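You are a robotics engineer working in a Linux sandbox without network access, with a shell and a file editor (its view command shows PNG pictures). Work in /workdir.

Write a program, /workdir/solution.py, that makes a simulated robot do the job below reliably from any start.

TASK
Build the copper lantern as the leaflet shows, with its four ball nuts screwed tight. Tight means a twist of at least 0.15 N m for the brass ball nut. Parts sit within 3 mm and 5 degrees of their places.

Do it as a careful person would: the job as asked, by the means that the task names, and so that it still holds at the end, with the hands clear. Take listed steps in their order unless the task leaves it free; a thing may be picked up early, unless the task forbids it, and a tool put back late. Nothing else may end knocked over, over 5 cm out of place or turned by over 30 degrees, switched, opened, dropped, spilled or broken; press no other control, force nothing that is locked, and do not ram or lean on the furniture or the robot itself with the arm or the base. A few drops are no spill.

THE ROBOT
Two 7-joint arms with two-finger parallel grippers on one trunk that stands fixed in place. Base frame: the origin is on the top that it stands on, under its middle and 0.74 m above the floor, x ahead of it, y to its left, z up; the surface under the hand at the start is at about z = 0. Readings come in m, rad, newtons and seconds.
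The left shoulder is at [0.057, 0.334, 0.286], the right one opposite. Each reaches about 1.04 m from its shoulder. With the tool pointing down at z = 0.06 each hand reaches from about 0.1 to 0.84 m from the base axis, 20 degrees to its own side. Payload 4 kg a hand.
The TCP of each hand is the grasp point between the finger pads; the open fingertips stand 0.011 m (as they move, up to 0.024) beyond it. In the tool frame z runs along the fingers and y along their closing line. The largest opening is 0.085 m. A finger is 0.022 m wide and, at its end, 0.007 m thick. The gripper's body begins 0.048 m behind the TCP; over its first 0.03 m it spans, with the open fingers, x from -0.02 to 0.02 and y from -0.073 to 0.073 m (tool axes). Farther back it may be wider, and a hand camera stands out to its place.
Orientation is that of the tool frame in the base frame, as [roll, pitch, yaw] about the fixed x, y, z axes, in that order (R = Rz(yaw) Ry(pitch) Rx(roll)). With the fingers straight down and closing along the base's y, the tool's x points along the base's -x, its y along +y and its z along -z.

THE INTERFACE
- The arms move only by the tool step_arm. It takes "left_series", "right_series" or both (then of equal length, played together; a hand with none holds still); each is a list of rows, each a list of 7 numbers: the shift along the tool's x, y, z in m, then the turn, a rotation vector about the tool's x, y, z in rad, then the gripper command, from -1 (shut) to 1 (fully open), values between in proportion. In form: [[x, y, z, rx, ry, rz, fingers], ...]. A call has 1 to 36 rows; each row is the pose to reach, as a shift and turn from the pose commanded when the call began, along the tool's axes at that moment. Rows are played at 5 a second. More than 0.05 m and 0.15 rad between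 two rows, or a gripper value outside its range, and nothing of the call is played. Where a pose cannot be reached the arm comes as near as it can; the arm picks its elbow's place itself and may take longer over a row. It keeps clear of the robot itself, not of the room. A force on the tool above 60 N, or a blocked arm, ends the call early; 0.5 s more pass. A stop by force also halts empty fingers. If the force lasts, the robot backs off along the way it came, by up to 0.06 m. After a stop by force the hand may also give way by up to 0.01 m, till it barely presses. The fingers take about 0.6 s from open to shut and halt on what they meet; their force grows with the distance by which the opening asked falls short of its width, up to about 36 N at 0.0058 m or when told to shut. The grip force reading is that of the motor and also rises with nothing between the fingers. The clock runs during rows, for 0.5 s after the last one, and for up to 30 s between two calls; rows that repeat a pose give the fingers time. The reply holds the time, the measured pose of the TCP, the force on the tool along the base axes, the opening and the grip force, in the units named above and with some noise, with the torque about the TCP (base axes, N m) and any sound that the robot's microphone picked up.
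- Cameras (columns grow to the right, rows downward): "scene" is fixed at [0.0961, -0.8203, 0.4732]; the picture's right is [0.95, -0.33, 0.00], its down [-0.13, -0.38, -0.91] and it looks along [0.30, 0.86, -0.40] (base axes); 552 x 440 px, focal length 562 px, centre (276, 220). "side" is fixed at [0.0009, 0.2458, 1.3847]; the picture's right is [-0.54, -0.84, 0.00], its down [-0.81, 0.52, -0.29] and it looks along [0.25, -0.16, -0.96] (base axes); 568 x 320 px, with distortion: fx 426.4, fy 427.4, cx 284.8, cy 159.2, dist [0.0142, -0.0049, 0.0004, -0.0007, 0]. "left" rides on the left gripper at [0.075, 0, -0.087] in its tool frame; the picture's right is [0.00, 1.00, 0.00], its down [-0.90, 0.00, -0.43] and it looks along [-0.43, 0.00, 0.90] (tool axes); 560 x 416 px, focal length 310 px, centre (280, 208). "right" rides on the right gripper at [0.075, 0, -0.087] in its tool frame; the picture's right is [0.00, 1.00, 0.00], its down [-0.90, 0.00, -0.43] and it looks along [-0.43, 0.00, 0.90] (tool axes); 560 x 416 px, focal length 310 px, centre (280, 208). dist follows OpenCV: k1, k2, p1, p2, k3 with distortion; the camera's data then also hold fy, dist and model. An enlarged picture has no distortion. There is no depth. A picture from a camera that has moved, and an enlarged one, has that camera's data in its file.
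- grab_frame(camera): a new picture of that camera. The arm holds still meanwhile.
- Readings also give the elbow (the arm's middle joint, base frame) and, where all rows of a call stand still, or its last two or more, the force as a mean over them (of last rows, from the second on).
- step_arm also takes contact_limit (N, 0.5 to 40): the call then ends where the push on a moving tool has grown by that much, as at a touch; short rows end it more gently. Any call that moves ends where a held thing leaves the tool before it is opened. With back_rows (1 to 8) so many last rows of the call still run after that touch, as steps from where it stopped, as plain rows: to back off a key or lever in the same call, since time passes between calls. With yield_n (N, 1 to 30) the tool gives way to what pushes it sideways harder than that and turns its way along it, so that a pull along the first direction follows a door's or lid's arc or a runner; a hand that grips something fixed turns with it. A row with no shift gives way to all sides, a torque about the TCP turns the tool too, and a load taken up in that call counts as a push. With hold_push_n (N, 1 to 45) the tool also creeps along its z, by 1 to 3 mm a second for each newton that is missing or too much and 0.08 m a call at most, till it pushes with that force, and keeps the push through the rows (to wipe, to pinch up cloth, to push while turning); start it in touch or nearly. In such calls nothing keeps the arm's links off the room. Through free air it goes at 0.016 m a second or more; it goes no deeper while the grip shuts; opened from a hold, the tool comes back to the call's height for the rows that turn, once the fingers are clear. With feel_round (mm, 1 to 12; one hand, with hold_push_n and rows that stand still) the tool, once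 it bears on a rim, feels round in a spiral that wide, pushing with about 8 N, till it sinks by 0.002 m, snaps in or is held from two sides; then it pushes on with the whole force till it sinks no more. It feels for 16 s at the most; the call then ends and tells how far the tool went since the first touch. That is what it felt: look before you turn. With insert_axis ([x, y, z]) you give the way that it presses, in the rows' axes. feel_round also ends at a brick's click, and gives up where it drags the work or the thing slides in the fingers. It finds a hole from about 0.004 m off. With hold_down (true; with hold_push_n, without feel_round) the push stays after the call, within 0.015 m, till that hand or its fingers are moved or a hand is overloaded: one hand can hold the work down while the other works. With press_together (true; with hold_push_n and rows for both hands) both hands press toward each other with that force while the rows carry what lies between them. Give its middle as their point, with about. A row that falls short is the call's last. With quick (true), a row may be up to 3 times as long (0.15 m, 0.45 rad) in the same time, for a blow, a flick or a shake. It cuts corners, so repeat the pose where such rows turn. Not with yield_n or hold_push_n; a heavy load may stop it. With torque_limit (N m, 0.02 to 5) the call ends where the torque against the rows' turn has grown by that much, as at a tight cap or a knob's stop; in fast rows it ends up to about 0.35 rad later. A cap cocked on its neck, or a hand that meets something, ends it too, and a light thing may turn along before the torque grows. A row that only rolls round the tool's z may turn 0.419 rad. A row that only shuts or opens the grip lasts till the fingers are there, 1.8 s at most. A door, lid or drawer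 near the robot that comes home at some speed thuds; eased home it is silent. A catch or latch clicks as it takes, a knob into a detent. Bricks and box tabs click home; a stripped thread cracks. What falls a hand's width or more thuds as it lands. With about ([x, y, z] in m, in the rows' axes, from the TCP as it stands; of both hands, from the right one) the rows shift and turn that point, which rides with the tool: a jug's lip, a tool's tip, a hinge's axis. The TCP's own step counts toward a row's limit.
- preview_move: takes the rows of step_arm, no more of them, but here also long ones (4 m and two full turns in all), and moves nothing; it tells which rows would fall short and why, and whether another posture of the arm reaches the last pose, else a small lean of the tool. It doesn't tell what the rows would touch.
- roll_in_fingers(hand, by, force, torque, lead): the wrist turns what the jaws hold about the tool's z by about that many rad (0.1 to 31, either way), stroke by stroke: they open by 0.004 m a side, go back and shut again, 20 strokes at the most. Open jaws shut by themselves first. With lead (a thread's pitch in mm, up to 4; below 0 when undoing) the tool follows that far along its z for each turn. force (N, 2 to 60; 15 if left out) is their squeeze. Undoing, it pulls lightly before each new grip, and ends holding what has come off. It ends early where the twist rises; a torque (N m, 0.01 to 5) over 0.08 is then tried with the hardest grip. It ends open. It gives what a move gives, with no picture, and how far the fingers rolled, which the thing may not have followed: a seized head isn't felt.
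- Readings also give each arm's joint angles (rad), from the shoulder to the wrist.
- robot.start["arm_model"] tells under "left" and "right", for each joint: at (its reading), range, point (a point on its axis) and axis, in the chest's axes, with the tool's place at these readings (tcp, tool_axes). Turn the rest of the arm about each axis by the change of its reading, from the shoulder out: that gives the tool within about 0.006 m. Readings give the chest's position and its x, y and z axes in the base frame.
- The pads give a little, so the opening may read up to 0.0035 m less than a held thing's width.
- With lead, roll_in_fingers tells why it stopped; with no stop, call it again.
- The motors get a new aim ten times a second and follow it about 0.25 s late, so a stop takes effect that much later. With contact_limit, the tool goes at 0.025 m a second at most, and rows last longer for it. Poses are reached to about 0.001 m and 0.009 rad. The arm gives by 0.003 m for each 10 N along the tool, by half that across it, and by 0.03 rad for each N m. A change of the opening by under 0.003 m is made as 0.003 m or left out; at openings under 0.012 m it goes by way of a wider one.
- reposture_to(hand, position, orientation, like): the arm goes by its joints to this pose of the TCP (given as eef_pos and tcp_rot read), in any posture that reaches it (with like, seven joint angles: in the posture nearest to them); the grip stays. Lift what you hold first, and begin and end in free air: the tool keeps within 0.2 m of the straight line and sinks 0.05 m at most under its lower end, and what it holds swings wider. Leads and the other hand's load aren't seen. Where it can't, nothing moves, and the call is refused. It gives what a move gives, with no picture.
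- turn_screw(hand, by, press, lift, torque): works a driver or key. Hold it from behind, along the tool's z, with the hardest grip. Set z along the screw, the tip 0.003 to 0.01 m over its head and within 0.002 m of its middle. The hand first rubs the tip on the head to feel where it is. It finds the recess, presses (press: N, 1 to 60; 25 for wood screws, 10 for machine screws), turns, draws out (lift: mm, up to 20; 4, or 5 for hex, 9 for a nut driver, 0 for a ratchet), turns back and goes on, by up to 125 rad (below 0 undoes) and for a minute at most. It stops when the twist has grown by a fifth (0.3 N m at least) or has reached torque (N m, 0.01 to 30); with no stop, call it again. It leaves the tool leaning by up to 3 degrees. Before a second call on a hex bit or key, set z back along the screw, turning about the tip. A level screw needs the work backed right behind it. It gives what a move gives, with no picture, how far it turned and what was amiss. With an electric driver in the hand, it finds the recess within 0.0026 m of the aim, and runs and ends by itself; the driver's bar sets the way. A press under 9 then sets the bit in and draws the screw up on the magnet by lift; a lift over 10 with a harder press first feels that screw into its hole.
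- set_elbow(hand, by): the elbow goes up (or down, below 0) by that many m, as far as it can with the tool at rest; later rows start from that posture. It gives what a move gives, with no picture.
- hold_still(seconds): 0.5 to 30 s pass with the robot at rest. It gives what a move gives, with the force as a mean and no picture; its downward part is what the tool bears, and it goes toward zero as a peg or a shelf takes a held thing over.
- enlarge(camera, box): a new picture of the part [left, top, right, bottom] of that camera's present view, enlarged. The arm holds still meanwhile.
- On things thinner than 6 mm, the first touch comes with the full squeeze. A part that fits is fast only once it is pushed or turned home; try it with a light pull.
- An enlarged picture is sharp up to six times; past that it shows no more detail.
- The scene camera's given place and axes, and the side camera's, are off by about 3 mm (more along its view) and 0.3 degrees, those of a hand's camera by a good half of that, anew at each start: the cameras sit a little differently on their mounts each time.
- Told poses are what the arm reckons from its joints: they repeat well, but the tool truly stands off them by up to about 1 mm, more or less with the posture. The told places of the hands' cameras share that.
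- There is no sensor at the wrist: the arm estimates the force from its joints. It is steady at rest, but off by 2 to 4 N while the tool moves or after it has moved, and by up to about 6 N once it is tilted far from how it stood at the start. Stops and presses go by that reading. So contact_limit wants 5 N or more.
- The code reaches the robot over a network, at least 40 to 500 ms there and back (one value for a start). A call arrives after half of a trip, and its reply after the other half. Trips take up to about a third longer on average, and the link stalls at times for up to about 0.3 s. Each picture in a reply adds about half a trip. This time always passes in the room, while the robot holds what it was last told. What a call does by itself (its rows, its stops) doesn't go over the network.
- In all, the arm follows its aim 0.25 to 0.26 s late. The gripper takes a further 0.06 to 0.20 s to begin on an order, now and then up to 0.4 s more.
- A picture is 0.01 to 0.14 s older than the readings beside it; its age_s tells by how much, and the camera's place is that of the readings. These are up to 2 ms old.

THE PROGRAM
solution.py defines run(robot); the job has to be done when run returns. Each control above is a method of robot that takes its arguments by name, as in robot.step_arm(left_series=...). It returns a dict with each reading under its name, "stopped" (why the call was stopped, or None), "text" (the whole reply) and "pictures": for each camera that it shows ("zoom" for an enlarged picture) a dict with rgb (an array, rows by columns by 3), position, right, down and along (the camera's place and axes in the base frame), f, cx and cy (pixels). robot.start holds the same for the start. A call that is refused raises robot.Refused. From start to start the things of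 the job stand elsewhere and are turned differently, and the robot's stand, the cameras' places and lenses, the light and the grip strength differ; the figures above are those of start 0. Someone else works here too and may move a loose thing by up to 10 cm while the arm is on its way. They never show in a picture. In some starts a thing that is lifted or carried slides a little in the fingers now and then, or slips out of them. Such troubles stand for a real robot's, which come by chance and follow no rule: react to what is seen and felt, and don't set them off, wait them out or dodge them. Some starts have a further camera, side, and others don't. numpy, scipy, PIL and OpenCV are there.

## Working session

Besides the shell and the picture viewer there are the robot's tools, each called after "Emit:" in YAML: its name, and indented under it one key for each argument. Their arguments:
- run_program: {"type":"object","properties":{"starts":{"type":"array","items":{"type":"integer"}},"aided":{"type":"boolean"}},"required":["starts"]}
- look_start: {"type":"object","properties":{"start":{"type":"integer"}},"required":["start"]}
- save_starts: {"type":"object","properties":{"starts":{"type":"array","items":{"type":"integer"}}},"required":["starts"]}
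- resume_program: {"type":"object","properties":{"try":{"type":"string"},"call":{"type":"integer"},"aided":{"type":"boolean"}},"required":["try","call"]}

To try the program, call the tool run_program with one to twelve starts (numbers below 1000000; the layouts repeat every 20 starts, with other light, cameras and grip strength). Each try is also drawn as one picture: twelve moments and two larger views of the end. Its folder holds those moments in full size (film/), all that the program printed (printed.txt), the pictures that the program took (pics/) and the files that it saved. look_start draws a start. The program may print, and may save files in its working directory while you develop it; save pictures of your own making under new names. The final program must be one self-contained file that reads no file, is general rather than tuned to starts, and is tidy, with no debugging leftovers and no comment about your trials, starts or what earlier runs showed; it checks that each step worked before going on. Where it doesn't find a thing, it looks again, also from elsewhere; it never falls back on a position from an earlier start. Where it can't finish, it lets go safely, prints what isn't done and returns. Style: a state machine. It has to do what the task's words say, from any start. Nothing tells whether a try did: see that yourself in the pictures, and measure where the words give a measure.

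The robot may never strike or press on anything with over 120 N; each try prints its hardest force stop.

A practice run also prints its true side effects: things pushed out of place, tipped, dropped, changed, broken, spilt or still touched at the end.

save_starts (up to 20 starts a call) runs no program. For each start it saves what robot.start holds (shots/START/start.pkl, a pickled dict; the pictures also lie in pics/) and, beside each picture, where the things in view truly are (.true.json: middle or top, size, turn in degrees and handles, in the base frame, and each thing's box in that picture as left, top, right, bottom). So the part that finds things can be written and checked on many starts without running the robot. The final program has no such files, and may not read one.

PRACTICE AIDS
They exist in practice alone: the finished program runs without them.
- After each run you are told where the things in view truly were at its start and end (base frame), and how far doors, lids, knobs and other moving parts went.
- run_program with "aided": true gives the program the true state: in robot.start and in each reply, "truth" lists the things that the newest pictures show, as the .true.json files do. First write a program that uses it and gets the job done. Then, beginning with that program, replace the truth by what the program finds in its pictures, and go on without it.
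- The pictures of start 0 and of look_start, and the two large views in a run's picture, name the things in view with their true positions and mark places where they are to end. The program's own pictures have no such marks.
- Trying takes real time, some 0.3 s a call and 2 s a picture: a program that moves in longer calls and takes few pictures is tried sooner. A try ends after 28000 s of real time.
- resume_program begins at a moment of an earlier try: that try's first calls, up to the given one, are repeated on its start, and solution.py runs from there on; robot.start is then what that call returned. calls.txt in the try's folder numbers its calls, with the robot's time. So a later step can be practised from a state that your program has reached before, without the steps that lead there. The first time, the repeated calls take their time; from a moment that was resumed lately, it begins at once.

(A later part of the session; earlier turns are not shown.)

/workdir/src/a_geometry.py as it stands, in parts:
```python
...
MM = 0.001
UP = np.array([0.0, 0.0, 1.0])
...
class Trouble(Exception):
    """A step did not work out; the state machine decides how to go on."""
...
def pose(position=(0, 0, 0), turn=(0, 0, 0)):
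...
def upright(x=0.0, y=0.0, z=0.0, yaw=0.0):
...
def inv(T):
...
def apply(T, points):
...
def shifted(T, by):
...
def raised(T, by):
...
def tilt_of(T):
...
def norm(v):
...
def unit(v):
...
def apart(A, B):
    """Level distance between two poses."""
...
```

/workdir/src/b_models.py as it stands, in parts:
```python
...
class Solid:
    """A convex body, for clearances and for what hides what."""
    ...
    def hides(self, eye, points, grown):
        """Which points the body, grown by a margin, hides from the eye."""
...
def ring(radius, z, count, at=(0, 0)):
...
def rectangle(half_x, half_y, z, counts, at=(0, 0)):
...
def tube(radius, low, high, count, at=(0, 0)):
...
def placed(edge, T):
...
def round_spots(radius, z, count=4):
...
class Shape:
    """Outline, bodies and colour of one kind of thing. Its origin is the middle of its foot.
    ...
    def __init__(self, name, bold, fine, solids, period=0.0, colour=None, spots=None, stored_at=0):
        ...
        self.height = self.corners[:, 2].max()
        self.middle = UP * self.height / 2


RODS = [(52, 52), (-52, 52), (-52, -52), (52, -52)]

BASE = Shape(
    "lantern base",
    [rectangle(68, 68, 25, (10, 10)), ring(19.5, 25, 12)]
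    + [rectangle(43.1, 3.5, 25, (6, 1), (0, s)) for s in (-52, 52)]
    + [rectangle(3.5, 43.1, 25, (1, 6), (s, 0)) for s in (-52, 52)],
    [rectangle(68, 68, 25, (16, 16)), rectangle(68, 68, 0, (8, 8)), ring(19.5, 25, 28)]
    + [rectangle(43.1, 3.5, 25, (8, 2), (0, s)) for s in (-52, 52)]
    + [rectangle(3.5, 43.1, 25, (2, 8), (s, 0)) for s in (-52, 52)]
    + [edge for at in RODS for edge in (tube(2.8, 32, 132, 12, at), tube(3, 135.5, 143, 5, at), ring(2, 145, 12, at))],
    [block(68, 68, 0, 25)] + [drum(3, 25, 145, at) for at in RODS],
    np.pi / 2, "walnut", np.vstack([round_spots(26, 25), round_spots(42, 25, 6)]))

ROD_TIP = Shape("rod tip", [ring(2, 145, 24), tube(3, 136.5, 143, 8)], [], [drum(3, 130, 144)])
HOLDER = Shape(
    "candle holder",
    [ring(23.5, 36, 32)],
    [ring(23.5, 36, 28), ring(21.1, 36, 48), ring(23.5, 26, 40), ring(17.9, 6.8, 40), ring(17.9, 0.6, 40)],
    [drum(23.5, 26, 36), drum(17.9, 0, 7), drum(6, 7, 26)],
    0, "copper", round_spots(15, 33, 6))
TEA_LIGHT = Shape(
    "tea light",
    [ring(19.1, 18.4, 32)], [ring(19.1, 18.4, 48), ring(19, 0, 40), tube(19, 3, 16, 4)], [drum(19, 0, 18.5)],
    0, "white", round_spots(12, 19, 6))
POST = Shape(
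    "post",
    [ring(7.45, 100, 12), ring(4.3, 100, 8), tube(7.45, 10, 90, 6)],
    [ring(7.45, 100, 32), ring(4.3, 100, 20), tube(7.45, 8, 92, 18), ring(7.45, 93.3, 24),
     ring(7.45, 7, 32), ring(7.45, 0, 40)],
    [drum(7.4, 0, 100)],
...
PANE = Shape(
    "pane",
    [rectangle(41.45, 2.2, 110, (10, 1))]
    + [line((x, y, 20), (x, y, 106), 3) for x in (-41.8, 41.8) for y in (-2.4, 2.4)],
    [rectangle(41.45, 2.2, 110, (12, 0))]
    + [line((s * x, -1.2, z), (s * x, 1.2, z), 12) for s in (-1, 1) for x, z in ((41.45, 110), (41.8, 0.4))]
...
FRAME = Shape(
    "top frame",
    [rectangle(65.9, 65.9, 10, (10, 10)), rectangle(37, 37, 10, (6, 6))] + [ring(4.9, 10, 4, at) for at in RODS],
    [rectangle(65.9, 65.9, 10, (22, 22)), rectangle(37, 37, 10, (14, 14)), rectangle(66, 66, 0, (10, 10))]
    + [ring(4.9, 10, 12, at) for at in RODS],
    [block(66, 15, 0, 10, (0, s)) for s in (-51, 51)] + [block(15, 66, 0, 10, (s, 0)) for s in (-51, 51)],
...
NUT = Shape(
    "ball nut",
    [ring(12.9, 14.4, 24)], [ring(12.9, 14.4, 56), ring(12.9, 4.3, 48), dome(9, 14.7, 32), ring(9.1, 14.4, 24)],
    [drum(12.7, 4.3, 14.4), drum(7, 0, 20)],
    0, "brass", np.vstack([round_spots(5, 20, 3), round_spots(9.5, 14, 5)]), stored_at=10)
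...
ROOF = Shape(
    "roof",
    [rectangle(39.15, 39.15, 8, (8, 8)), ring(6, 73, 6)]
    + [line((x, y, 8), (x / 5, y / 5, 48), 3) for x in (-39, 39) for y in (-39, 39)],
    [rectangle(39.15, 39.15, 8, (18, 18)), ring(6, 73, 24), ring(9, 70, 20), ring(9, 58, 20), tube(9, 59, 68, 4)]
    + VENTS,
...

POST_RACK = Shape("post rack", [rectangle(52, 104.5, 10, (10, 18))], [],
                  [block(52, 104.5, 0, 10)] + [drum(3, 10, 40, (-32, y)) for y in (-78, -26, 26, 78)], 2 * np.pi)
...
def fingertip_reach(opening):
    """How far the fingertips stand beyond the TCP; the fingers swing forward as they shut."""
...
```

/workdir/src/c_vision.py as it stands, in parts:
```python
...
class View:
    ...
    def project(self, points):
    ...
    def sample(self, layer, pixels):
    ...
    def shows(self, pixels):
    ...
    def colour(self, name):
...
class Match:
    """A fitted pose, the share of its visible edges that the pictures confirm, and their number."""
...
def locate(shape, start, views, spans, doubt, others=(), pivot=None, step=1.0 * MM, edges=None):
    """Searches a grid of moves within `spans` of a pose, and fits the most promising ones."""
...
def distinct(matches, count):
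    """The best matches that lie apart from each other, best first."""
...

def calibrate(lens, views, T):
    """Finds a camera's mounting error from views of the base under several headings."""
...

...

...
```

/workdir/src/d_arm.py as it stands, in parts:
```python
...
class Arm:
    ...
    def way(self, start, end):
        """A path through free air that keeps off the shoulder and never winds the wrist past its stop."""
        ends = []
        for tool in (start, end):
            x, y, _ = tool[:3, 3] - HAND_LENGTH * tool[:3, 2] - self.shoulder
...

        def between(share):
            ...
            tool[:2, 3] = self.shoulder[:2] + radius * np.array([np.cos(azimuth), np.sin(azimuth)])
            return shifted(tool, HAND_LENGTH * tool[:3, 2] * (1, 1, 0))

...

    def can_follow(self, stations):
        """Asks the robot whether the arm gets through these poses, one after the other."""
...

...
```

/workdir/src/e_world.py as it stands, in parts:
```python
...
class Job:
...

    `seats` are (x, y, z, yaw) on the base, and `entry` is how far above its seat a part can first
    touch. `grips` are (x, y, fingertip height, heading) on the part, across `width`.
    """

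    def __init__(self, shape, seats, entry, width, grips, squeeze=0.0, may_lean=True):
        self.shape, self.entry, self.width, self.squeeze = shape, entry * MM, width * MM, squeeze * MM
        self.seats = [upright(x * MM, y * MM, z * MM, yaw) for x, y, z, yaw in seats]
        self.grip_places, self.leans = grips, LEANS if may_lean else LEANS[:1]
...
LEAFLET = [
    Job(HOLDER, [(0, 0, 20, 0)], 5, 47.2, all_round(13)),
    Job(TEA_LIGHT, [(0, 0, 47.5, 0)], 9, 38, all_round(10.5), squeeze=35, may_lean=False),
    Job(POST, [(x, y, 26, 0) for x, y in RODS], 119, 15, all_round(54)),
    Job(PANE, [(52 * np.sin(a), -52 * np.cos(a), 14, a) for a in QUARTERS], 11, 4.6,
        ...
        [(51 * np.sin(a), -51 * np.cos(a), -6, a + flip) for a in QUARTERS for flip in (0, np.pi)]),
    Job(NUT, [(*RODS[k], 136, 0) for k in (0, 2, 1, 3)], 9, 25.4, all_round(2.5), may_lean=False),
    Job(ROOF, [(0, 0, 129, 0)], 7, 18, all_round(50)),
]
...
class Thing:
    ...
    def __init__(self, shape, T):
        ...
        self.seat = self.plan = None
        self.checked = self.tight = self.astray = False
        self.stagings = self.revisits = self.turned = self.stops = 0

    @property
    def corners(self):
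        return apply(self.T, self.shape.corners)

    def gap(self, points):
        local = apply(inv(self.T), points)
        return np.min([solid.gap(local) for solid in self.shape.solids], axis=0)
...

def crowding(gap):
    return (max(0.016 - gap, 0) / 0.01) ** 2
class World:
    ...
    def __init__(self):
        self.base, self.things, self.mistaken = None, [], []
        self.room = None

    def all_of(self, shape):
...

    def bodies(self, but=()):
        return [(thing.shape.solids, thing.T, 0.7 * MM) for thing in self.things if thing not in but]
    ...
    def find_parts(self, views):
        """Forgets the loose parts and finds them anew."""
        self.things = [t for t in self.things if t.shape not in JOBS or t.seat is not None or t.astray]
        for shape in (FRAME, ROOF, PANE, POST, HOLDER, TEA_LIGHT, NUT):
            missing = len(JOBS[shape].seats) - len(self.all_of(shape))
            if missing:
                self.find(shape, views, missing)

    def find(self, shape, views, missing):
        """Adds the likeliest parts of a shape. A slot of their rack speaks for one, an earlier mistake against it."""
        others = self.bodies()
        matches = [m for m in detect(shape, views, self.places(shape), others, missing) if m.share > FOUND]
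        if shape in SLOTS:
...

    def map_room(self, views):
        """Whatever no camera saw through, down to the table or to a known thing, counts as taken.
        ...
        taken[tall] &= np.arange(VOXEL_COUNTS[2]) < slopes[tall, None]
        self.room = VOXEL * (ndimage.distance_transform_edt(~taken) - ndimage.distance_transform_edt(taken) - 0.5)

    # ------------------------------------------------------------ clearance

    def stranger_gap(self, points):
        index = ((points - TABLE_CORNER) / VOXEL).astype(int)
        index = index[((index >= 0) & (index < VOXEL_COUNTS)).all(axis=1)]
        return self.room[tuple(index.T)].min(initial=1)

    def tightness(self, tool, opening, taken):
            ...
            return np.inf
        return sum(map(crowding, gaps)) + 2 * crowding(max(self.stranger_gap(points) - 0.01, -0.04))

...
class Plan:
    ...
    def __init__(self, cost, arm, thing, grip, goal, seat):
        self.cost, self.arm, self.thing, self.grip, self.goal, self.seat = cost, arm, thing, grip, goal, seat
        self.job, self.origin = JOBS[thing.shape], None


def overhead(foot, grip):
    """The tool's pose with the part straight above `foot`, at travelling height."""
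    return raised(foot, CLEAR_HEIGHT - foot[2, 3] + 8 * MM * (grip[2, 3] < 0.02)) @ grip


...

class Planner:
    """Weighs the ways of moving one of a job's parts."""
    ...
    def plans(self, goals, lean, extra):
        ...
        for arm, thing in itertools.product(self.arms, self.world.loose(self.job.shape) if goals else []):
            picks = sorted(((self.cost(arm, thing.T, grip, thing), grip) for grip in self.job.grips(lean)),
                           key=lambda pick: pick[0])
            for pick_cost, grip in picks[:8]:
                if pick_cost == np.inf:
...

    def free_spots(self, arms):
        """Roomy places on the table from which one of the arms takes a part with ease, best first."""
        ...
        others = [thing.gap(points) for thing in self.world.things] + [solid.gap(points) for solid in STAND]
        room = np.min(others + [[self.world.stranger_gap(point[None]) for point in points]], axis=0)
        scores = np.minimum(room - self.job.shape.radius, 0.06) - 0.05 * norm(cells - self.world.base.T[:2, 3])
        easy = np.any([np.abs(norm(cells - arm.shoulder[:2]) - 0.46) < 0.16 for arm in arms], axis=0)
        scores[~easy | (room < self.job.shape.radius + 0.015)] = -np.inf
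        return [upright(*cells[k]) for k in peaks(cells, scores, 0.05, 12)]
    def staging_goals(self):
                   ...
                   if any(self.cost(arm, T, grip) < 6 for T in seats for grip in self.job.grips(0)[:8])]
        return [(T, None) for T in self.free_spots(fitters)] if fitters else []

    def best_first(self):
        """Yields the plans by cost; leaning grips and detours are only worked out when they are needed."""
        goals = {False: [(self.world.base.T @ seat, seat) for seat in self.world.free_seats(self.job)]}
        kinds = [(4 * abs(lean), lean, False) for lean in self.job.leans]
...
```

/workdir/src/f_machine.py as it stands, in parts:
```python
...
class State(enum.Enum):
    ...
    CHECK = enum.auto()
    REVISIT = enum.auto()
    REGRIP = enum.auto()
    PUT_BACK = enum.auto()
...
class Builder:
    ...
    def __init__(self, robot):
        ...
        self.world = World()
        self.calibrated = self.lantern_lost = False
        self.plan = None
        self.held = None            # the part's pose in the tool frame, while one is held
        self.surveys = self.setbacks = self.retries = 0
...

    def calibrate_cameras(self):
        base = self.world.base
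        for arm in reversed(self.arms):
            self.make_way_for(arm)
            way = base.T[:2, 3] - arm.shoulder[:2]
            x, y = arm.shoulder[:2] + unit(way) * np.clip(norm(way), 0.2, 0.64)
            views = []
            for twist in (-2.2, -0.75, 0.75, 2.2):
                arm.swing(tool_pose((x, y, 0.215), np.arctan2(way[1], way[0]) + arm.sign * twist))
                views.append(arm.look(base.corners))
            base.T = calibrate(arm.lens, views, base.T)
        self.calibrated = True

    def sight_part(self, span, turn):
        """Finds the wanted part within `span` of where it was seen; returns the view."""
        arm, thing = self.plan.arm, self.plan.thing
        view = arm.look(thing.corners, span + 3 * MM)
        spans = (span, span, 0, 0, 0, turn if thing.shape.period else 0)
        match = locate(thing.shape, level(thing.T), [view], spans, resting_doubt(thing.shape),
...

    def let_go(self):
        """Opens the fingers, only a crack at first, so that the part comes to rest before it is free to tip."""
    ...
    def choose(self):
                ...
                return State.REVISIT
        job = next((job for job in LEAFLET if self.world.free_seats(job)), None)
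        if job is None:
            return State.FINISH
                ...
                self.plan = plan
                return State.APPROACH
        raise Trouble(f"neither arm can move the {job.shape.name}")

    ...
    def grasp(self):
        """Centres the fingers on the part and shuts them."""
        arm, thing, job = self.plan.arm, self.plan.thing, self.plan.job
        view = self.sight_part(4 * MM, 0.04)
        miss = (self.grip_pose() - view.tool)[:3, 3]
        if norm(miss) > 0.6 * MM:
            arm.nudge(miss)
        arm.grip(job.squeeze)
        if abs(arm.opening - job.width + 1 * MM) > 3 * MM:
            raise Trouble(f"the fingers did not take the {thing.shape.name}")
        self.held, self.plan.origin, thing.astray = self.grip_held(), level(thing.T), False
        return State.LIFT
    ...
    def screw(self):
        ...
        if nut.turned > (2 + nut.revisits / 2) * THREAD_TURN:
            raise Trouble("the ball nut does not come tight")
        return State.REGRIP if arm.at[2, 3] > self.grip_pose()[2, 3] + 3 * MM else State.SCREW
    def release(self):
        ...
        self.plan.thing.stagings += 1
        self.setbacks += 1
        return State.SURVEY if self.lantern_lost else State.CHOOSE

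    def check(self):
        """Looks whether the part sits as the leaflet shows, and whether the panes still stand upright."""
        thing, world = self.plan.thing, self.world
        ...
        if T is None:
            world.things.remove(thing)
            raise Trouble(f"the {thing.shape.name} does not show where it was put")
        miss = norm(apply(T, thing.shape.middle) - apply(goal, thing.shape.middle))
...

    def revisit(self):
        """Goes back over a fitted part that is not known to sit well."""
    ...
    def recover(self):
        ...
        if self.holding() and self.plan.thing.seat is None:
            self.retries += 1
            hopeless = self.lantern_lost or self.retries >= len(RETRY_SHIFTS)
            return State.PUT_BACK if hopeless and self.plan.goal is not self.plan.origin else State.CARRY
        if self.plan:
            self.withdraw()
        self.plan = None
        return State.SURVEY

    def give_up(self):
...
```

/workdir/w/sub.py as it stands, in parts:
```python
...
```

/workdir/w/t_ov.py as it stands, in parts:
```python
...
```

View /workdir/w/b.png

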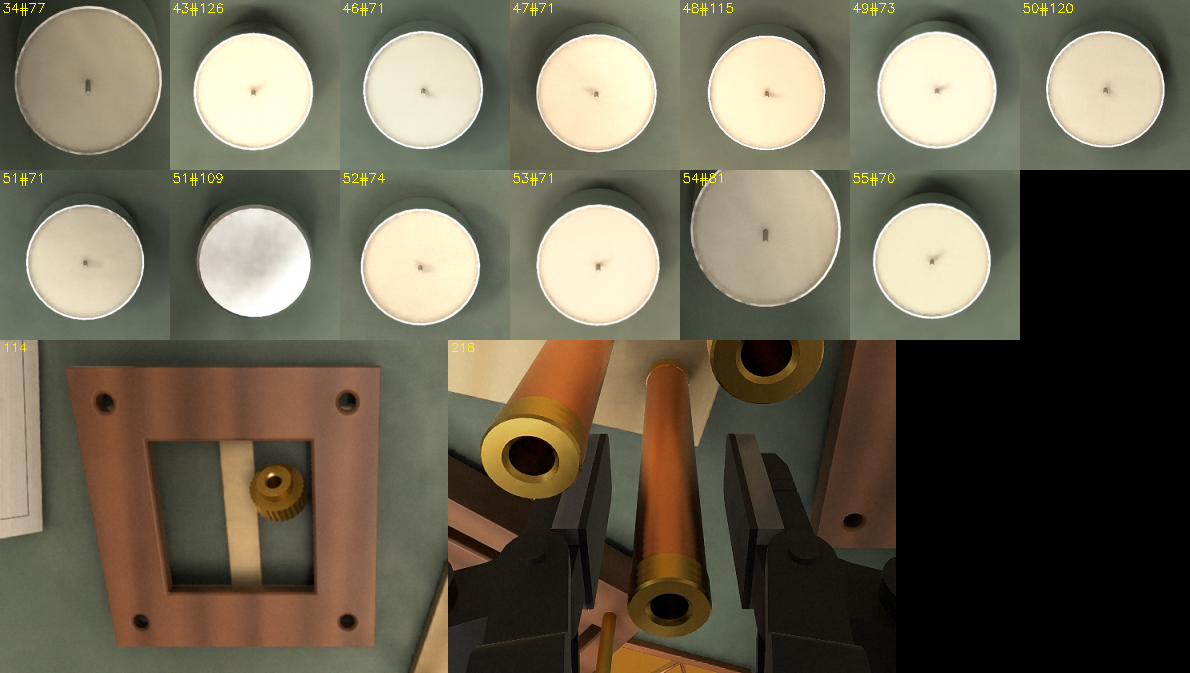

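```bash
cd /workdir/w; cp -r ../src ../src_020; python3 - <<'EOF'
from sub import sub
# ---- models
sub('b','''        self.middle = UP * self.height / 2


RODS''','''        self.middle = UP * self.height / 2
        self.part = np.eye(4)

    def toppled(self, tilt, underside):
        """The shape that it has lying on its side or head; `part` is then the thing's own pose in it."""
        T = pose(turn=(0, np.radians(tilt), 0)) @ pose(-self.middle)
        T = raised(T, -apply(T, self.corners)[:, 2].min())
        edges = placed(np.vstack([self.edges] + underside), T)
        solids = [Solid(apply(T, solid.corners) / MM) for solid in self.solids]
        hidden = np.any([solid.hides(UP, edges[:, :3] + np.abs(edges[:, 6:]) * UP, -0.4 * MM) for solid in solids], 0)
        lying = Shape(self.name, [edges[~hidden][::3]], [], solids, 2 * np.pi if tilt < 180 else 0, self.colour,
                      round_spots(2.5, 0, 3) + apply(T, self.middle))
        lying.edges, lying.part = edges, T
        return lying


RODS''')
sub('b','''POST_RACK = Shape(''','''# How each part may come to rest after a fall, with the edges that show then.
POSTURES = {shape: [shape] + [shape.toppled(tilt, underside) for tilt in tilts] for shape, tilts, underside in (
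    (HOLDER, (78, 180), [tube(23.5, 27, 35, 6), tube(17.9, 1, 6, 4), tube(5, 10, 22, 8)]),
    (TEA_LIGHT, (90, 180), [tube(19, 2, 17, 10)]),
    (POST, (90,), [tube(7.45, 8, 92, 24)]),
    (PANE, (), []),
    (FRAME, (), []),
    (NUT, (90, 135, 150, 180), [ring(7, 0, 32), ring(3.2, 0, 24), tube(7, 0.5, 3.8, 4), tube(12.9, 5, 14, 8)]),
    (ROOF, (115,), [rectangle(39.15, 39.15, 4, (14, 14))]))}

POST_RACK = Shape(''')
# ---- vision
sub('c','''def calibrate(lens, views, T):''','''def shows_wick(view, T):
    """Whether there is a dark spot in the middle of a tea light's top."""
    spots = np.mgrid[-4:4:20j, -4:4:20j, 19:19:1j].reshape(3, -1).T * MM
    lightness = view.sample(view.smooth[..., 1], view.project(apply(T, spots)))
    return lightness.min() < 0.85 * np.median(lightness)


def examine(shape, guess, views, others):
    """Finds from close pictures in which posture a part lies near the guess, and its exact pose."""
    doubt, matches = [0.02, 0.02, 5 * MM, 0.1, 0.1, 0.3], []
    for posture in POSTURES[shape]:
        small = posture.radius < 0.04
        for yaw in np.arange(0, posture.period or 0.1, np.pi / 4 if small else np.pi):
            spans = (6 * MM, 6 * MM, 4 * MM, 0, 0, (np.pi / 8 if small else 0.1) if posture.period else 0)
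            matches.append((locate(posture, guess @ upright(yaw=yaw), views, spans, doubt, others, step=2 * MM), posture))
    rough, posture = max(matches, key=lambda pair: pair[0].share)
    best = max(rough, locate(posture, rough.T, views, (2 * MM, 2 * MM, 6 * MM, 0.15, 0.15, 0), doubt, others,
                             step=2 * MM), key=lambda match: match.share)
    T = best.T @ posture.part
    if shape is TEA_LIGHT and abs(T[2, 2]) > 0.8:
        over = pose(2 * shape.middle, (0, np.pi, 0))
        T = T if T[2, 2] > 0 else T @ over
        T = T if sum(shows_wick(view, T) for view in views) > len(views) / 2 else T @ over
    return Match(T, best.share, best.count)


def calibrate(lens, views, T):''')
# ---- arms
sub('d','''        ends = []
        for tool in (start, end):''','''        ends, rolls = [], []
        for tool in (start, end):
            rolls.append(inv(tool_pose(tool[:3, 3], heading_of(tool), lean_of(tool))) @ tool)''')
sub('d','''            return shifted(tool, HAND_LENGTH * tool[:3, 2] * (1, 1, 0))''','''            tool = tool @ blend(*rolls, share)
            return shifted(tool, HAND_LENGTH * tool[:3, 2] * (1, 1, 0))''')
# ---- world
sub('e','''    touch. `grips` are (x, y, fingertip height, heading) on the part, across `width`.
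    """

    def __init__(self, shape, seats, entry, width, grips, squeeze=0.0, may_lean=True):
        self.shape, self.entry, self.width, self.squeeze = shape, entry * MM, width * MM, squeeze * MM
''','''    touch. `grips` are (x, y, fingertip height, heading) on the part, across `width`. A round part
    that has toppled is taken at the height `waist` on its axis.
    """

    def __init__(self, shape, seats, entry, width, grips, waist=0.0, squeeze=0.0, may_lean=True):
        self.shape, self.entry, self.width, self.squeeze = shape, entry * MM, width * MM, squeeze * MM
        self.waist = UP * waist * MM
''')
sub('e','all_round(13))','all_round(13), waist=31)')
sub('e','all_round(10.5), squeeze','all_round(10.5), waist=9.3, squeeze')
sub('e','all_round(54))','all_round(54), waist=56)')
sub('e','all_round(2.5), may_lean','all_round(2.5), waist=9.4, may_lean')
sub('e','all_round(50))','all_round(50), waist=64)')
sub('e','''        self.checked = self.tight = self.astray = False
''','''        self.checked = self.tight = self.astray = self.askew = False
''')
sub('e','''    def gap(self, points):
        local =''','''    @property
    def toppled(self):
        return self.askew and tilt_of(self.T) > 0.5

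    def gap(self, points):
        local =''')
sub('e','''        self.room = None
''','''        self.room = self.first_room = None
        self.upset = False          # whether anything has fallen so far
''')
sub('e','''    def bodies(self, but=()):''','''    def next_job(self):
        return next((job for job in LEAFLET if self.free_seats(job)), None)

    def lose(self, thing):
        """Forgets a part that may have ended up anywhere, and any way up."""
        self.things = [other for other in self.things if other is not thing]
        self.upset = True

    def bodies(self, but=()):''')
sub('e','''        """Forgets the loose parts and finds them anew."""
        self.things = [t for t in self.things if t.shape not in JOBS or t.seat is not None or t.astray]
''','''        """Forgets the loose parts and finds them anew.

        From afar a squat part looks much the same any way up, so after a fall it only counts where it stood before.
        """
        before = [t for t in self.things if not t.askew]
        self.things = [t for t in self.things if t.shape not in JOBS or t.seat is not None or t.astray]
''')
sub('e','''                self.find(shape, views, missing)

''','''                self.find(shape, views, missing)
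            if self.upset and shape.height < 2 * shape.radius:
                self.things = [t for t in self.things if t.shape is not shape or t.seat is not None or t.astray
                               or any(old.shape is shape and apart(old.T, t.T) < 4 * MM for old in before)]

''')
sub('e','''    def map_room(self, views):''','''    def suspects(self, shape, views):
        """Where a part may lie in any posture, on the table or on something broad; the likeliest places first."""
        table = np.c_[TABLE_CELLS, np.zeros(len(TABLE_CELLS))]
        grounds = np.vstack([table] + [
            table[thing.covers(TABLE_CELLS, 0.01)] + UP * apply(thing.T, thing.shape.solids[0].corners)[:, 2].max()
            for thing in self.things if thing.shape.radius > 0.06])
        matches = []
        for posture in POSTURES[shape]:
            bare = np.zeros(len(grounds))
            for view in views:
                pixels = view.project(grounds[:, None] + posture.spots)
                bare += (view.sample(view.colour("table"), pixels) & view.shows(pixels)).mean(axis=1)
            places = grounds[bare < 1.2]
            places = places[np.all([thing.gap(places + posture.middle) > 2 * MM for thing in self.things], axis=0)]
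            matches += detect(posture, views, places, self.bodies(), 3)
        for match in matches:
            match.share -= 0.2 * (room_at(self.first_room, match.T[None, :3, 3] + UP * VOXEL / 2) < 0)
            match.share -= 0.1 * sum(t.shape is shape and apart(t.T, match.T) < 0.012 for t in self.mistaken)
        return [match.T for match in distinct(matches, 3)]

    def map_room(self, views):''')
sub('e','''- ndimage.distance_transform_edt(taken) - 0.5)

    # ------------------------------------------------------------ clearance

    def stranger_gap(self, points):
        index = ((points - TABLE_CORNER) / VOXEL).astype(int)
        index = index[((index >= 0) & (index < VOXEL_COUNTS)).all(axis=1)]
        return self.room[tuple(index.T)].min(initial=1)
''','''- ndimage.distance_transform_edt(taken) - 0.5)
        if self.first_room is None:
            self.first_room = self.room[..., :4].copy()

    # ------------------------------------------------------------ clearance
''')
sub('e','''def crowding(gap):''','''def room_at(room, points):
    """The least distance of the points from what a map of the room counts as taken."""
    index = ((points - TABLE_CORNER) / VOXEL).astype(int)
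    index = index[((index >= 0) & (index < room.shape)).all(axis=1)]
    return room[tuple(index.T)].min(initial=1)


def crowding(gap):''')
sub('e','self.stranger_gap(points) - 0.01','room_at(self.room, points) - 0.01')
sub('e','self.world.stranger_gap(point[None])','room_at(self.world.room, point[None])')
sub('e','''        self.job, self.origin = JOBS[thing.shape], None
''','''        self.job, self.righting, self.origin = JOBS[thing.shape], thing.toppled, None
''')
sub('e','''    return raised(foot, CLEAR_HEIGHT - foot[2, 3] + 8 * MM * (grip[2, 3] < 0.02)) @ grip
''','''    hanging = 8 * MM * (grip[2, 3] < 0.02) + 0.04 * min(tilt_of(foot), 1)
    return raised(foot, CLEAR_HEIGHT - foot[2, 3] + hanging) @ grip
''')
sub('e','''            picks = sorted(((self.cost(arm, thing.T, grip, thing), grip) for grip in self.job.grips(lean)),
                           key=lambda pick: pick[0])
''','''            grips = [(0, grip) for grip in self.job.grips(lean)]
            if thing.shape is FRAME and self.world.upset:
                grips += [(DETOUR, raised(grip, 8.5 * MM)) for _, grip in grips]
            picks = sorted(((shallow + self.cost(arm, thing.T, grip, thing), grip) for shallow, grip in grips),
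                           key=lambda pick: pick[0])
''')
sub('e','''        scores = np.minimum(room - self.job.shape.radius, 0.06) - 0.05 * norm(cells - self.world.base.T[:2, 3])
''','''        scores = np.minimum(room - radius, 0.06) - 0.05 * norm(cells - self.world.base.T[:2, 3])
''')
sub('e','(room < self.job.shape.radius + 0.015)','(room < radius + 0.015)')
sub('e','def free_spots(self, arms):','def free_spots(self, arms, radius):')
sub('e','self.free_spots(fitters)]','self.free_spots(fitters, self.job.shape.radius)]')
sub('e','''    def best_first(self):
        """Yields the plans by cost; leaning grips and detours are only worked out when they are needed."""
''','''    def tumbles(self, thing):
        """Yields (cost, grip, pose on the table) for the ways to turn a toppled part about the line of the grip.

        It is stood up, or laid from its head onto its side, or merely moved to where there is more room.
        """
        job, tilt = self.job, tilt_of(thing.T)
        waist, slack = apply(thing.T, job.waist), 0 if thing.shape is POST else 0.25
        steps = [(0, tilt - slack), (DETOUR, tilt - slack - np.pi / 2), (4 * DETOUR, 0)]
        for yaw in ALL_ROUND[::2] if tilt > 3 else [np.arctan2(thing.T[1, 2], thing.T[0, 2])]:
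            for cost, step in (pair for pair in steps if 0.3 < pair[1] < 1.9 or pair[1] == 0):
                turned = pose(turn=(0, -step, 0)) @ inv(upright(*waist, yaw)) @ thing.T
                turned = raised(turned, -apply(turned, job.shape.corners)[:, 2].min())
                heights = np.array([waist[2] - max(thing.corners[:, 2].min(), 0), apply(turned, job.waist)[2]])
                for side, lean in itertools.product((1, -1), np.radians(np.arange(-60, 61, 7.5))):
                    leans = np.array([lean, lean + side * step])
                    across, depth = pad_spot(heights, leans)
                    if depth > 2 * MM and np.abs(leans).max() < 1.45:
                        tool = tool_pose(waist, yaw + (side < 0) * np.pi, lean)
                        grip = inv(thing.T) @ tool @ pose((-across, 0, depth - fingertip_reach(job.width)))
                        yield cost + leans @ leans + 6 * MM / depth, grip, turned

    def rightings(self, thing):
        """The plans for a toppled part, by cost."""
        tumbles, plans = list(self.tumbles(thing)), []
        spots = self.free_spots(self.arms, max(thing.shape.radius, thing.shape.height / 2))[:6]
        for arm in self.arms:
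            picks = sorted(((cost + self.cost(arm, thing.T, grip, thing), grip, turned) for cost, grip, turned in tumbles),
                           key=lambda pick: pick[0])
            for pick_cost, grip, turned in picks[:10]:
                goals = [spot @ upright(yaw=yaw) @ turned for spot in spots for yaw in ALL_ROUND[::2]]
                for goal in sorted(goals, key=lambda goal: arm.strain(goal @ grip))[:20]:
                    plans.append(Plan(pick_cost + self.cost(arm, goal, grip), arm, thing, grip, goal, None))
        return sorted((plan for plan in plans if plan.cost < np.inf), key=lambda plan: plan.cost)

    def best_first(self):
        """Yields the plans by cost; leaning grips and detours are only worked out when they are needed."""
        first = self.world.loose(self.job.shape)[0]
        if first.toppled:
            yield from self.rightings(first)
            return
''')
sub('e','''class Planner:''','''def pad_spot(heights, leans):
    """Where on the pads to hold a point, (across, behind the tip), so that they clear the table in two leans."""
    across = np.arange(-7, 8)[:, None] * MM
    spare = heights - 2.5 * MM - 11 * MM * np.abs(np.sin(leans)) - across * np.sin(leans)
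    depths = np.minimum((spare / np.maximum(np.cos(leans), 0.05)).min(axis=1), 12 * MM)
    best = np.minimum(depths, 11 * MM - np.abs(across[:, 0])).argmax()
    return across[best, 0], depths[best]


class Planner:''')
# ---- machine
sub('f','''    REVISIT = enum.auto()
''','''    TAKE_UP = enum.auto()
    SET_UP = enum.auto()
    REVISIT = enum.auto()
''')
sub('f','''    def calibrate_cameras(self):
        base = self.world.base
        for arm in reversed(self.arms):
            self.make_way_for(arm)
            way = base.T[:2, 3] - arm.shoulder[:2]
            x, y = arm.shoulder[:2] + unit(way) * np.clip(norm(way), 0.2, 0.64)
            views = []
            for twist in (-2.2, -0.75, 0.75, 2.2):
                arm.swing(tool_pose((x, y, 0.215), np.arctan2(way[1], way[0]) + arm.sign * twist))
                views.append(arm.look(base.corners))
            base.T = calibrate(arm.lens, views, base.T)
        self.calibrated = True
''','''    def views_from(self, arm, tools, points):
        self.make_way_for(arm)
        views = []
        for tool in tools:
            arm.swing(tool)
            views.append(arm.look(points))
        return views

    def calibrate_cameras(self):
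        base = self.world.base
        for arm in reversed(self.arms):
            views = self.views_from(arm, arm.round_about(raised(base.T, 0.215)[:3, 3]), base.corners)
            base.T = calibrate(arm.lens, views, base.T)
        self.calibrated = True

    def close_views(self, place, size):
        """Pictures of a place from four sides; the hand keeps as far off as things around it demand."""
        aloof = np.array([0.33, np.clip(place[1], -0.5, 0.4), 0.38])
        for share in np.linspace(0, 1, 6):
            rounds = {arm: arm.round_about((1 - share) * np.r_[place[:2], 0.215] + share * aloof) for arm in self.arms}
            costs = {arm: max(arm.strain(tool) + self.world.tightness(tool, WIDEST, None) for tool in tools)
                     + 40 * norm(tools[0][:2, 3] - place[:2]) for arm, tools in rounds.items()}
            arm = min(costs, key=costs.get)
            if costs[arm] < 2.5 + 40 * share * norm(place[:2] - aloof[:2]):
                break
        return self.views_from(arm, rounds[arm], place + size * np.array(list(itertools.product((-1, 1), repeat=3))))

    def search(self, shape, views):
        """Looks closely at whatever might be a part that has fallen, and adds it if it is one."""
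        world = self.world
        for guess in world.suspects(shape, views):
            size = max(shape.radius, shape.height / 2)
            close = self.close_views(guess[:3, 3] + UP * min(shape.radius, shape.height / 2), size)
            match = examine(shape, guess, close, world.bodies())
            thing = Thing(shape, match.T)
            _log("  examined", shape.name, guess[:3, 3] / MM, "share %.2f/%d" % (match.share, match.count), apply(match.T, shape.middle) / MM, np.degrees(tilt_of(match.T)).round())
            if match.share > CONFIRMED and match.count > 100:
                thing.askew = tilt_of(match.T) * size > 2.5 * MM
                world.things.append(thing)
                world.map_room(views)
                return
            world.mistaken.append(Thing(shape, guess))
''')
sub('d','''    def can_follow(self, stations):''','''    def round_about(self, point):
        """Four poses with the camera on all sides of a point, or as near to that as the arm gets."""
        way = point[:2] - self.shoulder[:2]
        x, y = self.shoulder[:2] + unit(way) * np.clip(norm(way), 0.2, 0.64)
        return [tool_pose((x, y, point[2]), np.arctan2(way[1], way[0]) + self.sign * twist)
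                for twist in (-2.2, -0.75, 0.75, 2.2)]

    def can_follow(self, stations):''')
sub('f','''        self.lantern_lost = False
        return State.CHOOSE
''','''        self.lantern_lost, job = False, self.world.next_job()
        if job and not self.world.loose(job.shape):
            self.search(job.shape, views)
        return State.CHOOSE
''')
sub('f','''        job = next((job for job in LEAFLET if self.world.free_seats(job)), None)
''','''        job = self.world.next_job()
''')
sub('f','''                return State.APPROACH
        raise''','''                return State.TAKE_UP if plan.thing.askew else State.APPROACH
        raise''')
sub('f','''        arm, thing, job = self.plan.arm, self.plan.thing, self.plan.job
        view = self.sight_part(4 * MM, 0.04)
''','''        arm, thing = self.plan.arm, self.plan.thing
        view = self.sight_part(4 * MM, 0.04)
''')
sub('f','''        arm.grip(job.squeeze)
        if abs(arm.opening - job.width + 1 * MM) > 3 * MM:
            raise Trouble(f"the fingers did not take the {thing.shape.name}")
''','''        self.shut()
''')
sub('f','''    def let_go(self):''','''    def shut(self):
        arm, job = self.plan.arm, self.plan.job
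        arm.grip(job.squeeze)
        if abs(arm.opening - job.width + 1 * MM) > 3 * MM:
            raise Trouble(f"the fingers did not take the {job.shape.name}")

    def let_go(self):''')
sub('f','''        self.setbacks += 1
        return State.SURVEY if self.lantern_lost else State.CHOOSE
''','''        self.setbacks += 1
        if self.plan.thing.askew:
            self.world.lose(self.plan.thing)
        return State.SURVEY if self.lantern_lost or self.plan.thing.askew else State.CHOOSE
''')
sub('f','''            world.things.remove(thing)
''','''            world.lose(thing)
''')
sub('f','''    def revisit(self):''','''    def take_up(self):
        """Takes a fallen part just as it lies."""
        plan, arm = self.plan, self.plan.arm
        arm.asked = plan.job.straddle
        arm.swing(overhead(plan.thing.T, plan.grip))
        self.lower_round_part(plan.thing.T @ plan.grip)
        self.shut()
        self.held, plan.origin = inv(plan.grip), plan.thing.T
        return State.SET_UP if plan.righting else State.LIFT

    def set_up(self):
        """Turns a toppled part in the air and sets it down on the table."""
        plan, arm = self.plan, self.plan.arm
        tool = plan.goal @ plan.grip
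        arm.rise_to(overhead(plan.origin, plan.grip)[2, 3])
        arm.swing(overhead(plan.goal, plan.grip))
        arm.slide(raised(tool, 0.02))
        arm.feel(straight(arm.aim, raised(tool, -2 * MM), 1.2 * MM), 8)
        return State.RELEASE

    def revisit(self):''')
sub('f','''            self.retries += 1
            hopeless =''','''            self.retries += 1
            if self.plan.righting:
                return State.SET_UP
            hopeless =''')
sub('f','''        if self.plan:
            self.withdraw()
        self.plan = None
        return State.SURVEY
''','''        if self.held is not None and self.plan.thing.seat is None:
            self.world.lose(self.plan.thing)
        if self.plan:
            self.withdraw()
        self.plan = None
        return State.SURVEY
''')
EOF
cat dev.py; cat > t_sus.py <<'EOF'
exec(open('ev.py').read())
def scene(run,rnd):
    """builder + survey views after the drop round rnd, truth of things in them"""
    folder='/workdir/runs/'+run; R=_Replay(folder,0); _ROBOT[0]=R
    n=int(os.path.basename(sorted(glob.glob(folder+'/ck/*_SURVEY.pkl'))[1+rnd])[:4]); R.n=n; b,_=_restore(folder,n,R)
    for t in b.world.things: t.askew=False
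    b.world.upset=True; b.world.first_room=b.world.room[...,:4].astype(float)
    with quiet(): V=b.survey_views()
    seen={}
    for k in range(n+1,R.n+1):
        for t in R.items[k][1].get('truth') or []: seen[t['name'],tuple(np.round(t['centre'],2))]=t
    return b,V,list(seen.values())
if __name__=='__main__':
  for run in sys.argv[1:]:
    for rnd in range(3):
        b,V,tr=scene('021_start'+run,rnd); W=b.world
        for shape in [[POST,TEA_LIGHT,NUT],[FRAME,HOLDER,POST,NUT],[ROOF,NUT,POST]][rnd]:
            lost=[t for t in tr if t['name'].endswith(NAMES[shape]) and all(norm(np.array(t['centre'][:2])-o.T[:2,3])>.006 for o in W.all_of(shape))]
            t0=time.time()
            with quiet(): S=W.suspects(shape,V)
            o=[]
            for t in lost:
                d=[norm(np.array(t['centre'][:2])-T[:2,3]) for T in S]; k=int(np.argmin(d)) if d else -1
                o.append('t%d z%d '%(t['tilt'],t['centre'][2]*1e3)+('r%d d%.0f z%.0f'%(k,d[k]*1e3,S[k][2,3]*1e3) if d and d[k]<.03 else 'MISS%s'%np.round(t['centre'][:2],2)))
            print(run,rnd,shape.name,'|'.join(o),'%.0fs'%(time.time()-t0),flush=True)
EOF
(python3 t_sus.py 60 61 62 63 64 65 > o1.txt 2>&1 & python3 t_sus.py 66 67 68 69 70 71 > o2.txt 2>&1; wait); cat o1.txt o2.txt | sort -k3,4 -s | cut -c1-130
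```

```text
import sys,pickle,glob,json,time,os
sys.path.insert(0,'/workdir/w')
for _f in sorted(glob.glob('/workdir/src/[a-z]_*.py')): exec(compile(open(_f).read(),_f,'exec'))
from mont import mont
def truth(s):
    th={}
    for f in glob.glob(f'/workdir/shots/{s%20}/pics/*.true.json'):
        for t in json.load(open(f))['things']: th[(t['name'],tuple(t['centre']))]=t
    return list(th.values())
def draw(view,shape,T,others=(),im=None,col=(255,255,0),edges=None):
    im=view.rgb[...,::-1].copy() if im is None else im
    e=visible_edges(view,shape,shape.edges if edges is None else edges,T,list(others))
    if len(e):
        for u in view.trace(e,T[None])[0][0]: cv2.circle(im,tuple(np.round(u*16).astype(int)),12,col,-1,cv2.LINE_AA,4)
    return im
    print(run,rnd,shape.name,'|'.join(o),'%.0fs'%(time.time()-t0),flush=True)
    ~~~~~^^^^^^^^^^^^^^^^^^^^^^^^^^^^^^^^^^^^^^^^^^^^^^^^^^^^^^^^^^^^^^^^^^^^
    print(run,rnd,shape.name,'|'.join(o),'%.0fs'%(time.time()-t0),flush=True)
    ~~~~~^^^^^^^^^^^^^^^^^^^^^^^^^^^^^^^^^^^^^^^^^^^^^^^^^^^^^^^^^^^^^^^^^^^^
TypeError: print() got an unexpected keyword argument 'flush'
TypeError: print() got an unexpected keyword argument 'flush'
  File "/workdir/w/t_sus.py", line 25, in <module>
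  File "/workdir/w/t_sus.py", line 25, in <module>
Traceback (most recent call last):
Traceback (most recent call last):
```

```bash
cd /workdir/w; sed -i 's/,flush=True//' t_sus.py; (python3 -u t_sus.py 60 61 62 63 64 65 > o1.txt 2>&1 & python3 -u t_sus.py 66 67 68 69 70 71 > o2.txt 2>&1; wait); cat o1.txt o2.txt | sort -k3,4 -s | awk '{k=$3" "$4; if($3=="post")k="post"; if($3=="roof")k="roof"; printf "%s; ", $0} END{print ""}' | sed 's/ball nut/nut/g; s/candle holder/H/g; s/top frame/F/g; s/tea light/TL/g'
```

```text
Still running in the background as job /tmp/bash_jobs.1000/083b3fc2043c (pid 8133).
```

```bash
cd /workdir/w; cat o1.txt o2.txt | sort -k3,4 -s | awk '{printf "%s; ", $0} END{print ""}' | sed 's/ball nut/nut/g; s/candle holder/H/g; s/top frame/F/g; s/tea light/TL/g'
```

```text
60 0 nut t90 z13 r0 d1 z0 29s; 60 1 nut t90 z13 r0 d1 z0|t135 z12 r1 d1 z0 22s; 60 2 nut t90 z13 MISS[0.21 0.06]|t135 z12 r1 d1 z0 21s; 61 0 nut t147 z12 r0 d2 z0 14s; 61 1 nut t147 z12 r0 d1 z0|t135 z12 r1 d1 z-0 14s; 61 2 nut t147 z12 r1 d1 z-0|t135 z12 r2 d1 z0|t0 z12 r0 d1 z0 16s; 66 0 nut t180 z12 r0 d2 z1 25s; 66 1 nut t180 z12 r1 d2 z0 19s; 66 2 nut t0 z12 r1 d2 z0|t90 z13 MISS[0.29 0.16] 16s; 67 0 nut t135 z12 r0 d2 z-0 21s; 67 1 nut t134 z11 r0 d2 z0|t90 z13 r1 d2 z-0 21s; 67 2 nut t134 z11 r1 d1 z-1|t0 z12 r0 d1 z-0|t90 z13 MISS[0.27 0.11] 24s; 60 1 H t0 z18 r0 d1 z-0 31s; 61 1 H t78 z21 r2 d5 z0 16s; 66 1 H t78 z21 r0 d1 z0 25s; 67 1 H t0 z18 r0 d0 z0 22s; 60 0 post t0 z60 r0 d1 z10 60s; 60 1 post t0 z60 r0 d0 z10|t0 z60 r1 d1 z10 57s; 60 2 post t0 z60 r1 d1 z11|t0 z60 r2 d1 z10|t0 z60 r0 d0 z10 43s; 61 0 post t0 z50 r0 d1 z0 36s; 61 1 post t0 z50 r0 d0 z-0|t0 z60 r1 d0 z10 35s; 61 2 post t0 z50 r1 d0 z-0|t0 z60 r0 d0 z10|t0 z60 r2 d0 z10 41s; 62 0 post t0 z60 r0 d1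 z10 54s; 66 0 post t0 z60 r0 d0 z10 49s; 66 1 post t0 z60 r0 d0 z10|t0 z60 r1 d0 z10 45s; 66 2 post t0 z60 r0 d1 z10|t0 z50 r2 d0 z0|t0 z60 r1 d0 z10 37s; 67 0 post t0 z60 r0 d1 z10 45s; 67 1 post t0 z60 r0 d1 z9|t0 z60 r1 d1 z9 48s; 67 2 post t0 z60 r2 d1 z9|t0 z60 r1 d1 z9|t0 z60 r0 d0 z9 61s; 60 2 roof t0 z37 r0 d1 z0 38s; 66 2 roof t0 z37 r0 d2 z0 36s; 67 2 roof t0 z37 r0 d0 z0 42s; 61 2 roof t94 z37 MISS[ 0.16 -0.24] 33s; 60 0 TL t0 z10 r0 d1 z-0 7s; 61 0 TL t0 z10 r0 d1 z-0 5s; 62 0 TL t0 z10 r0 d1 z-0 7s; 66 0 TL t0 z10 r0 d1 z-0 8s; 67 0 TL t0 z10 r0 d1 z-0 6s; 60 1 F t0 z17 r0 d1 z12 3s; 61 1 F t10 z20 r0 d1 z0 2s; 66 1 F t0 z17 r0 d1 z12 3s; 67 1 F t0 z17 r0 d1 z12 2s; 
```

```bash
cd /workdir/w; kill -- -$(cat /tmp/bash_jobs.1000/083b3fc2043c/pid); cat > t_s2.py <<'EOF'
exec(open('t_sus.py').read().split("\nif __name__")[0])
import cProfile,pstats
b,V,tr=scene('021_start67',2); W=b.world
_d=detect
def detect(shape,views,places,*a):
    t=time.time(); r=_d(shape,views,places,*a); _print(len(places),'%.1fs'%(time.time()-t),[(np.round(m.T[:3,3]*1e3).tolist(),round(float(m.share),2)) for m in r[:4]]); return r
for sh in (NUT,POST):
    pr=cProfile.Profile(); pr.enable(); W.suspects(sh,V); pr.disable()
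s=io.StringIO(); pstats.Stats(pr,stream=s).sort_stats('cumtime').print_stats(12); _print('\n'.join(l[:130] for l in s.getvalue().split('\n')[6:20]))
t=[t for t in tr if 'nut' in t['name'] and t['tilt']==90][0]; _print(t['centre'])
for v in V:
    px=v.project(np.array(t['centre'])+POSTURES[NUT][1].spots*(1,1,0)); _print(v.shows(px).astype(int),v.sample(v.colour('brass'),px).astype(int),v.sample(v.colour('table'),px).astype(int),v.sample(v.tints,px)[0])
EOF
python3 t_s2.py
```

```text
40868 0.9s [([74.0, 69.0, -0.0], 0.89), ([270.0, 110.0, -0.0], 0.52), ([418.0, 162.0, -0.0], 0.51), ([557.0, 88.0, 0.0], 0.39)]
44820 9.1s [([230.0, 158.0, 9.0], 0.47), ([305.0, -591.0, -0.0], 0.42), ([345.0, -118.0, 19.0], 0.41), ([296.0, -573.0, -0.0], 0.38)]
44768 6.1s [([418.0, 162.0, -1.0], 0.7), ([75.0, 69.0, -0.0], 0.56), ([426.0, -488.0, -0.0], 0.55), ([320.0, -697.0, -0.0], 0.46)]
44771 6.2s [([72.0, 69.0, 0.0], 0.52), ([418.0, 161.0, -0.0], 0.47), ([270.0, 110.0, -0.0], 0.4), ([286.0, 187.0, 9.0], 0.36)]
42197 0.8s [([75.0, 69.0, -0.0], 0.74), ([269.0, 110.0, -0.0], 0.53), ([418.0, 162.0, -0.0], 0.41), ([297.0, -754.0, 0.0], 0.38)]
53393 1.0s [([307.0, 161.0, 9.0], 0.77), ([280.0, 189.0, 9.0], 0.69), ([317.0, 316.0, 9.0], 0.67), ([403.0, -622.0, 0.0], 0.43)]
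41969 60.0s [([297.0, 14.0, 25.0], 0.48), ([376.0, 190.0, -0.0], 0.44), ([228.0, -502.0, 0.0], 0.41), ([282.0, -16.0, 25.0], 0.38)]
        1    0.089    0.089   61.863   61.863 /workdir/src/e_world.py:255(suspects)
        2    0.000    0.000   60.945   30.472 /workdir/w/t_s2.py:5(detect)
     29/2    0.001    0.000   60.944   30.472 harness:67(g)
        2    0.298    0.149   60.944   30.472 /workdir/src/c_vision.py:278(detect)
       18    1.356    0.075   59.218    3.290 /workdir/src/c_vision.py:158(edge_scores)
     2300   24.578    0.011   49.914    0.022 /workdir/src/c_vision.py:96(trace)
    36153   13.742    0.000   13.742    0.000 {method 'reduce' of 'numpy.ufunc' objects}
     6900    2.755    0.000   12.671    0.002 /workdir/src/a_geometry.py:85(unit)
    10277    0.054    0.000   12.406    0.001 /workdir/src/a_geometry.py:81(norm)
     3955    2.971    0.001    7.792    0.002 /workdir/src/c_vision.py:51(sample)
     2867    5.527    0.002    5.527    0.002 /workdir/src/c_vision.py:40(pixels)


[0.268, 0.109, 0.013]
[0 0 0] [0 0 0] [1 1 1] [0.02 0.01 0.13]
[0 0 0] [1 1 1] [0 0 0] [ 0.22 -0.1   0.44]
[1 1 1] [1 1 1] [0 0 0] [ 0.18 -0.18  0.42]
[1 1 1] [1 1 1] [0 0 0] [ 0.3  -0.62  0.1 ]
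[0 0 0] [0 0 0] [1 0 1] [ 0.02  0.   -0.12]
[0 0 0] [0 0 0] [1 1 1] [-0.    0.02 -0.21]
[0 0 0] [0 0 0] [1 1 1] [0.04 0.   0.04]
[0 0 0] [0 0 0] [0 0 0] [ 0.36 -0.06  0.2 ]
[1 1 1] [1 1 1] [0 0 0] [ 0.28 -0.41  0.42]
```

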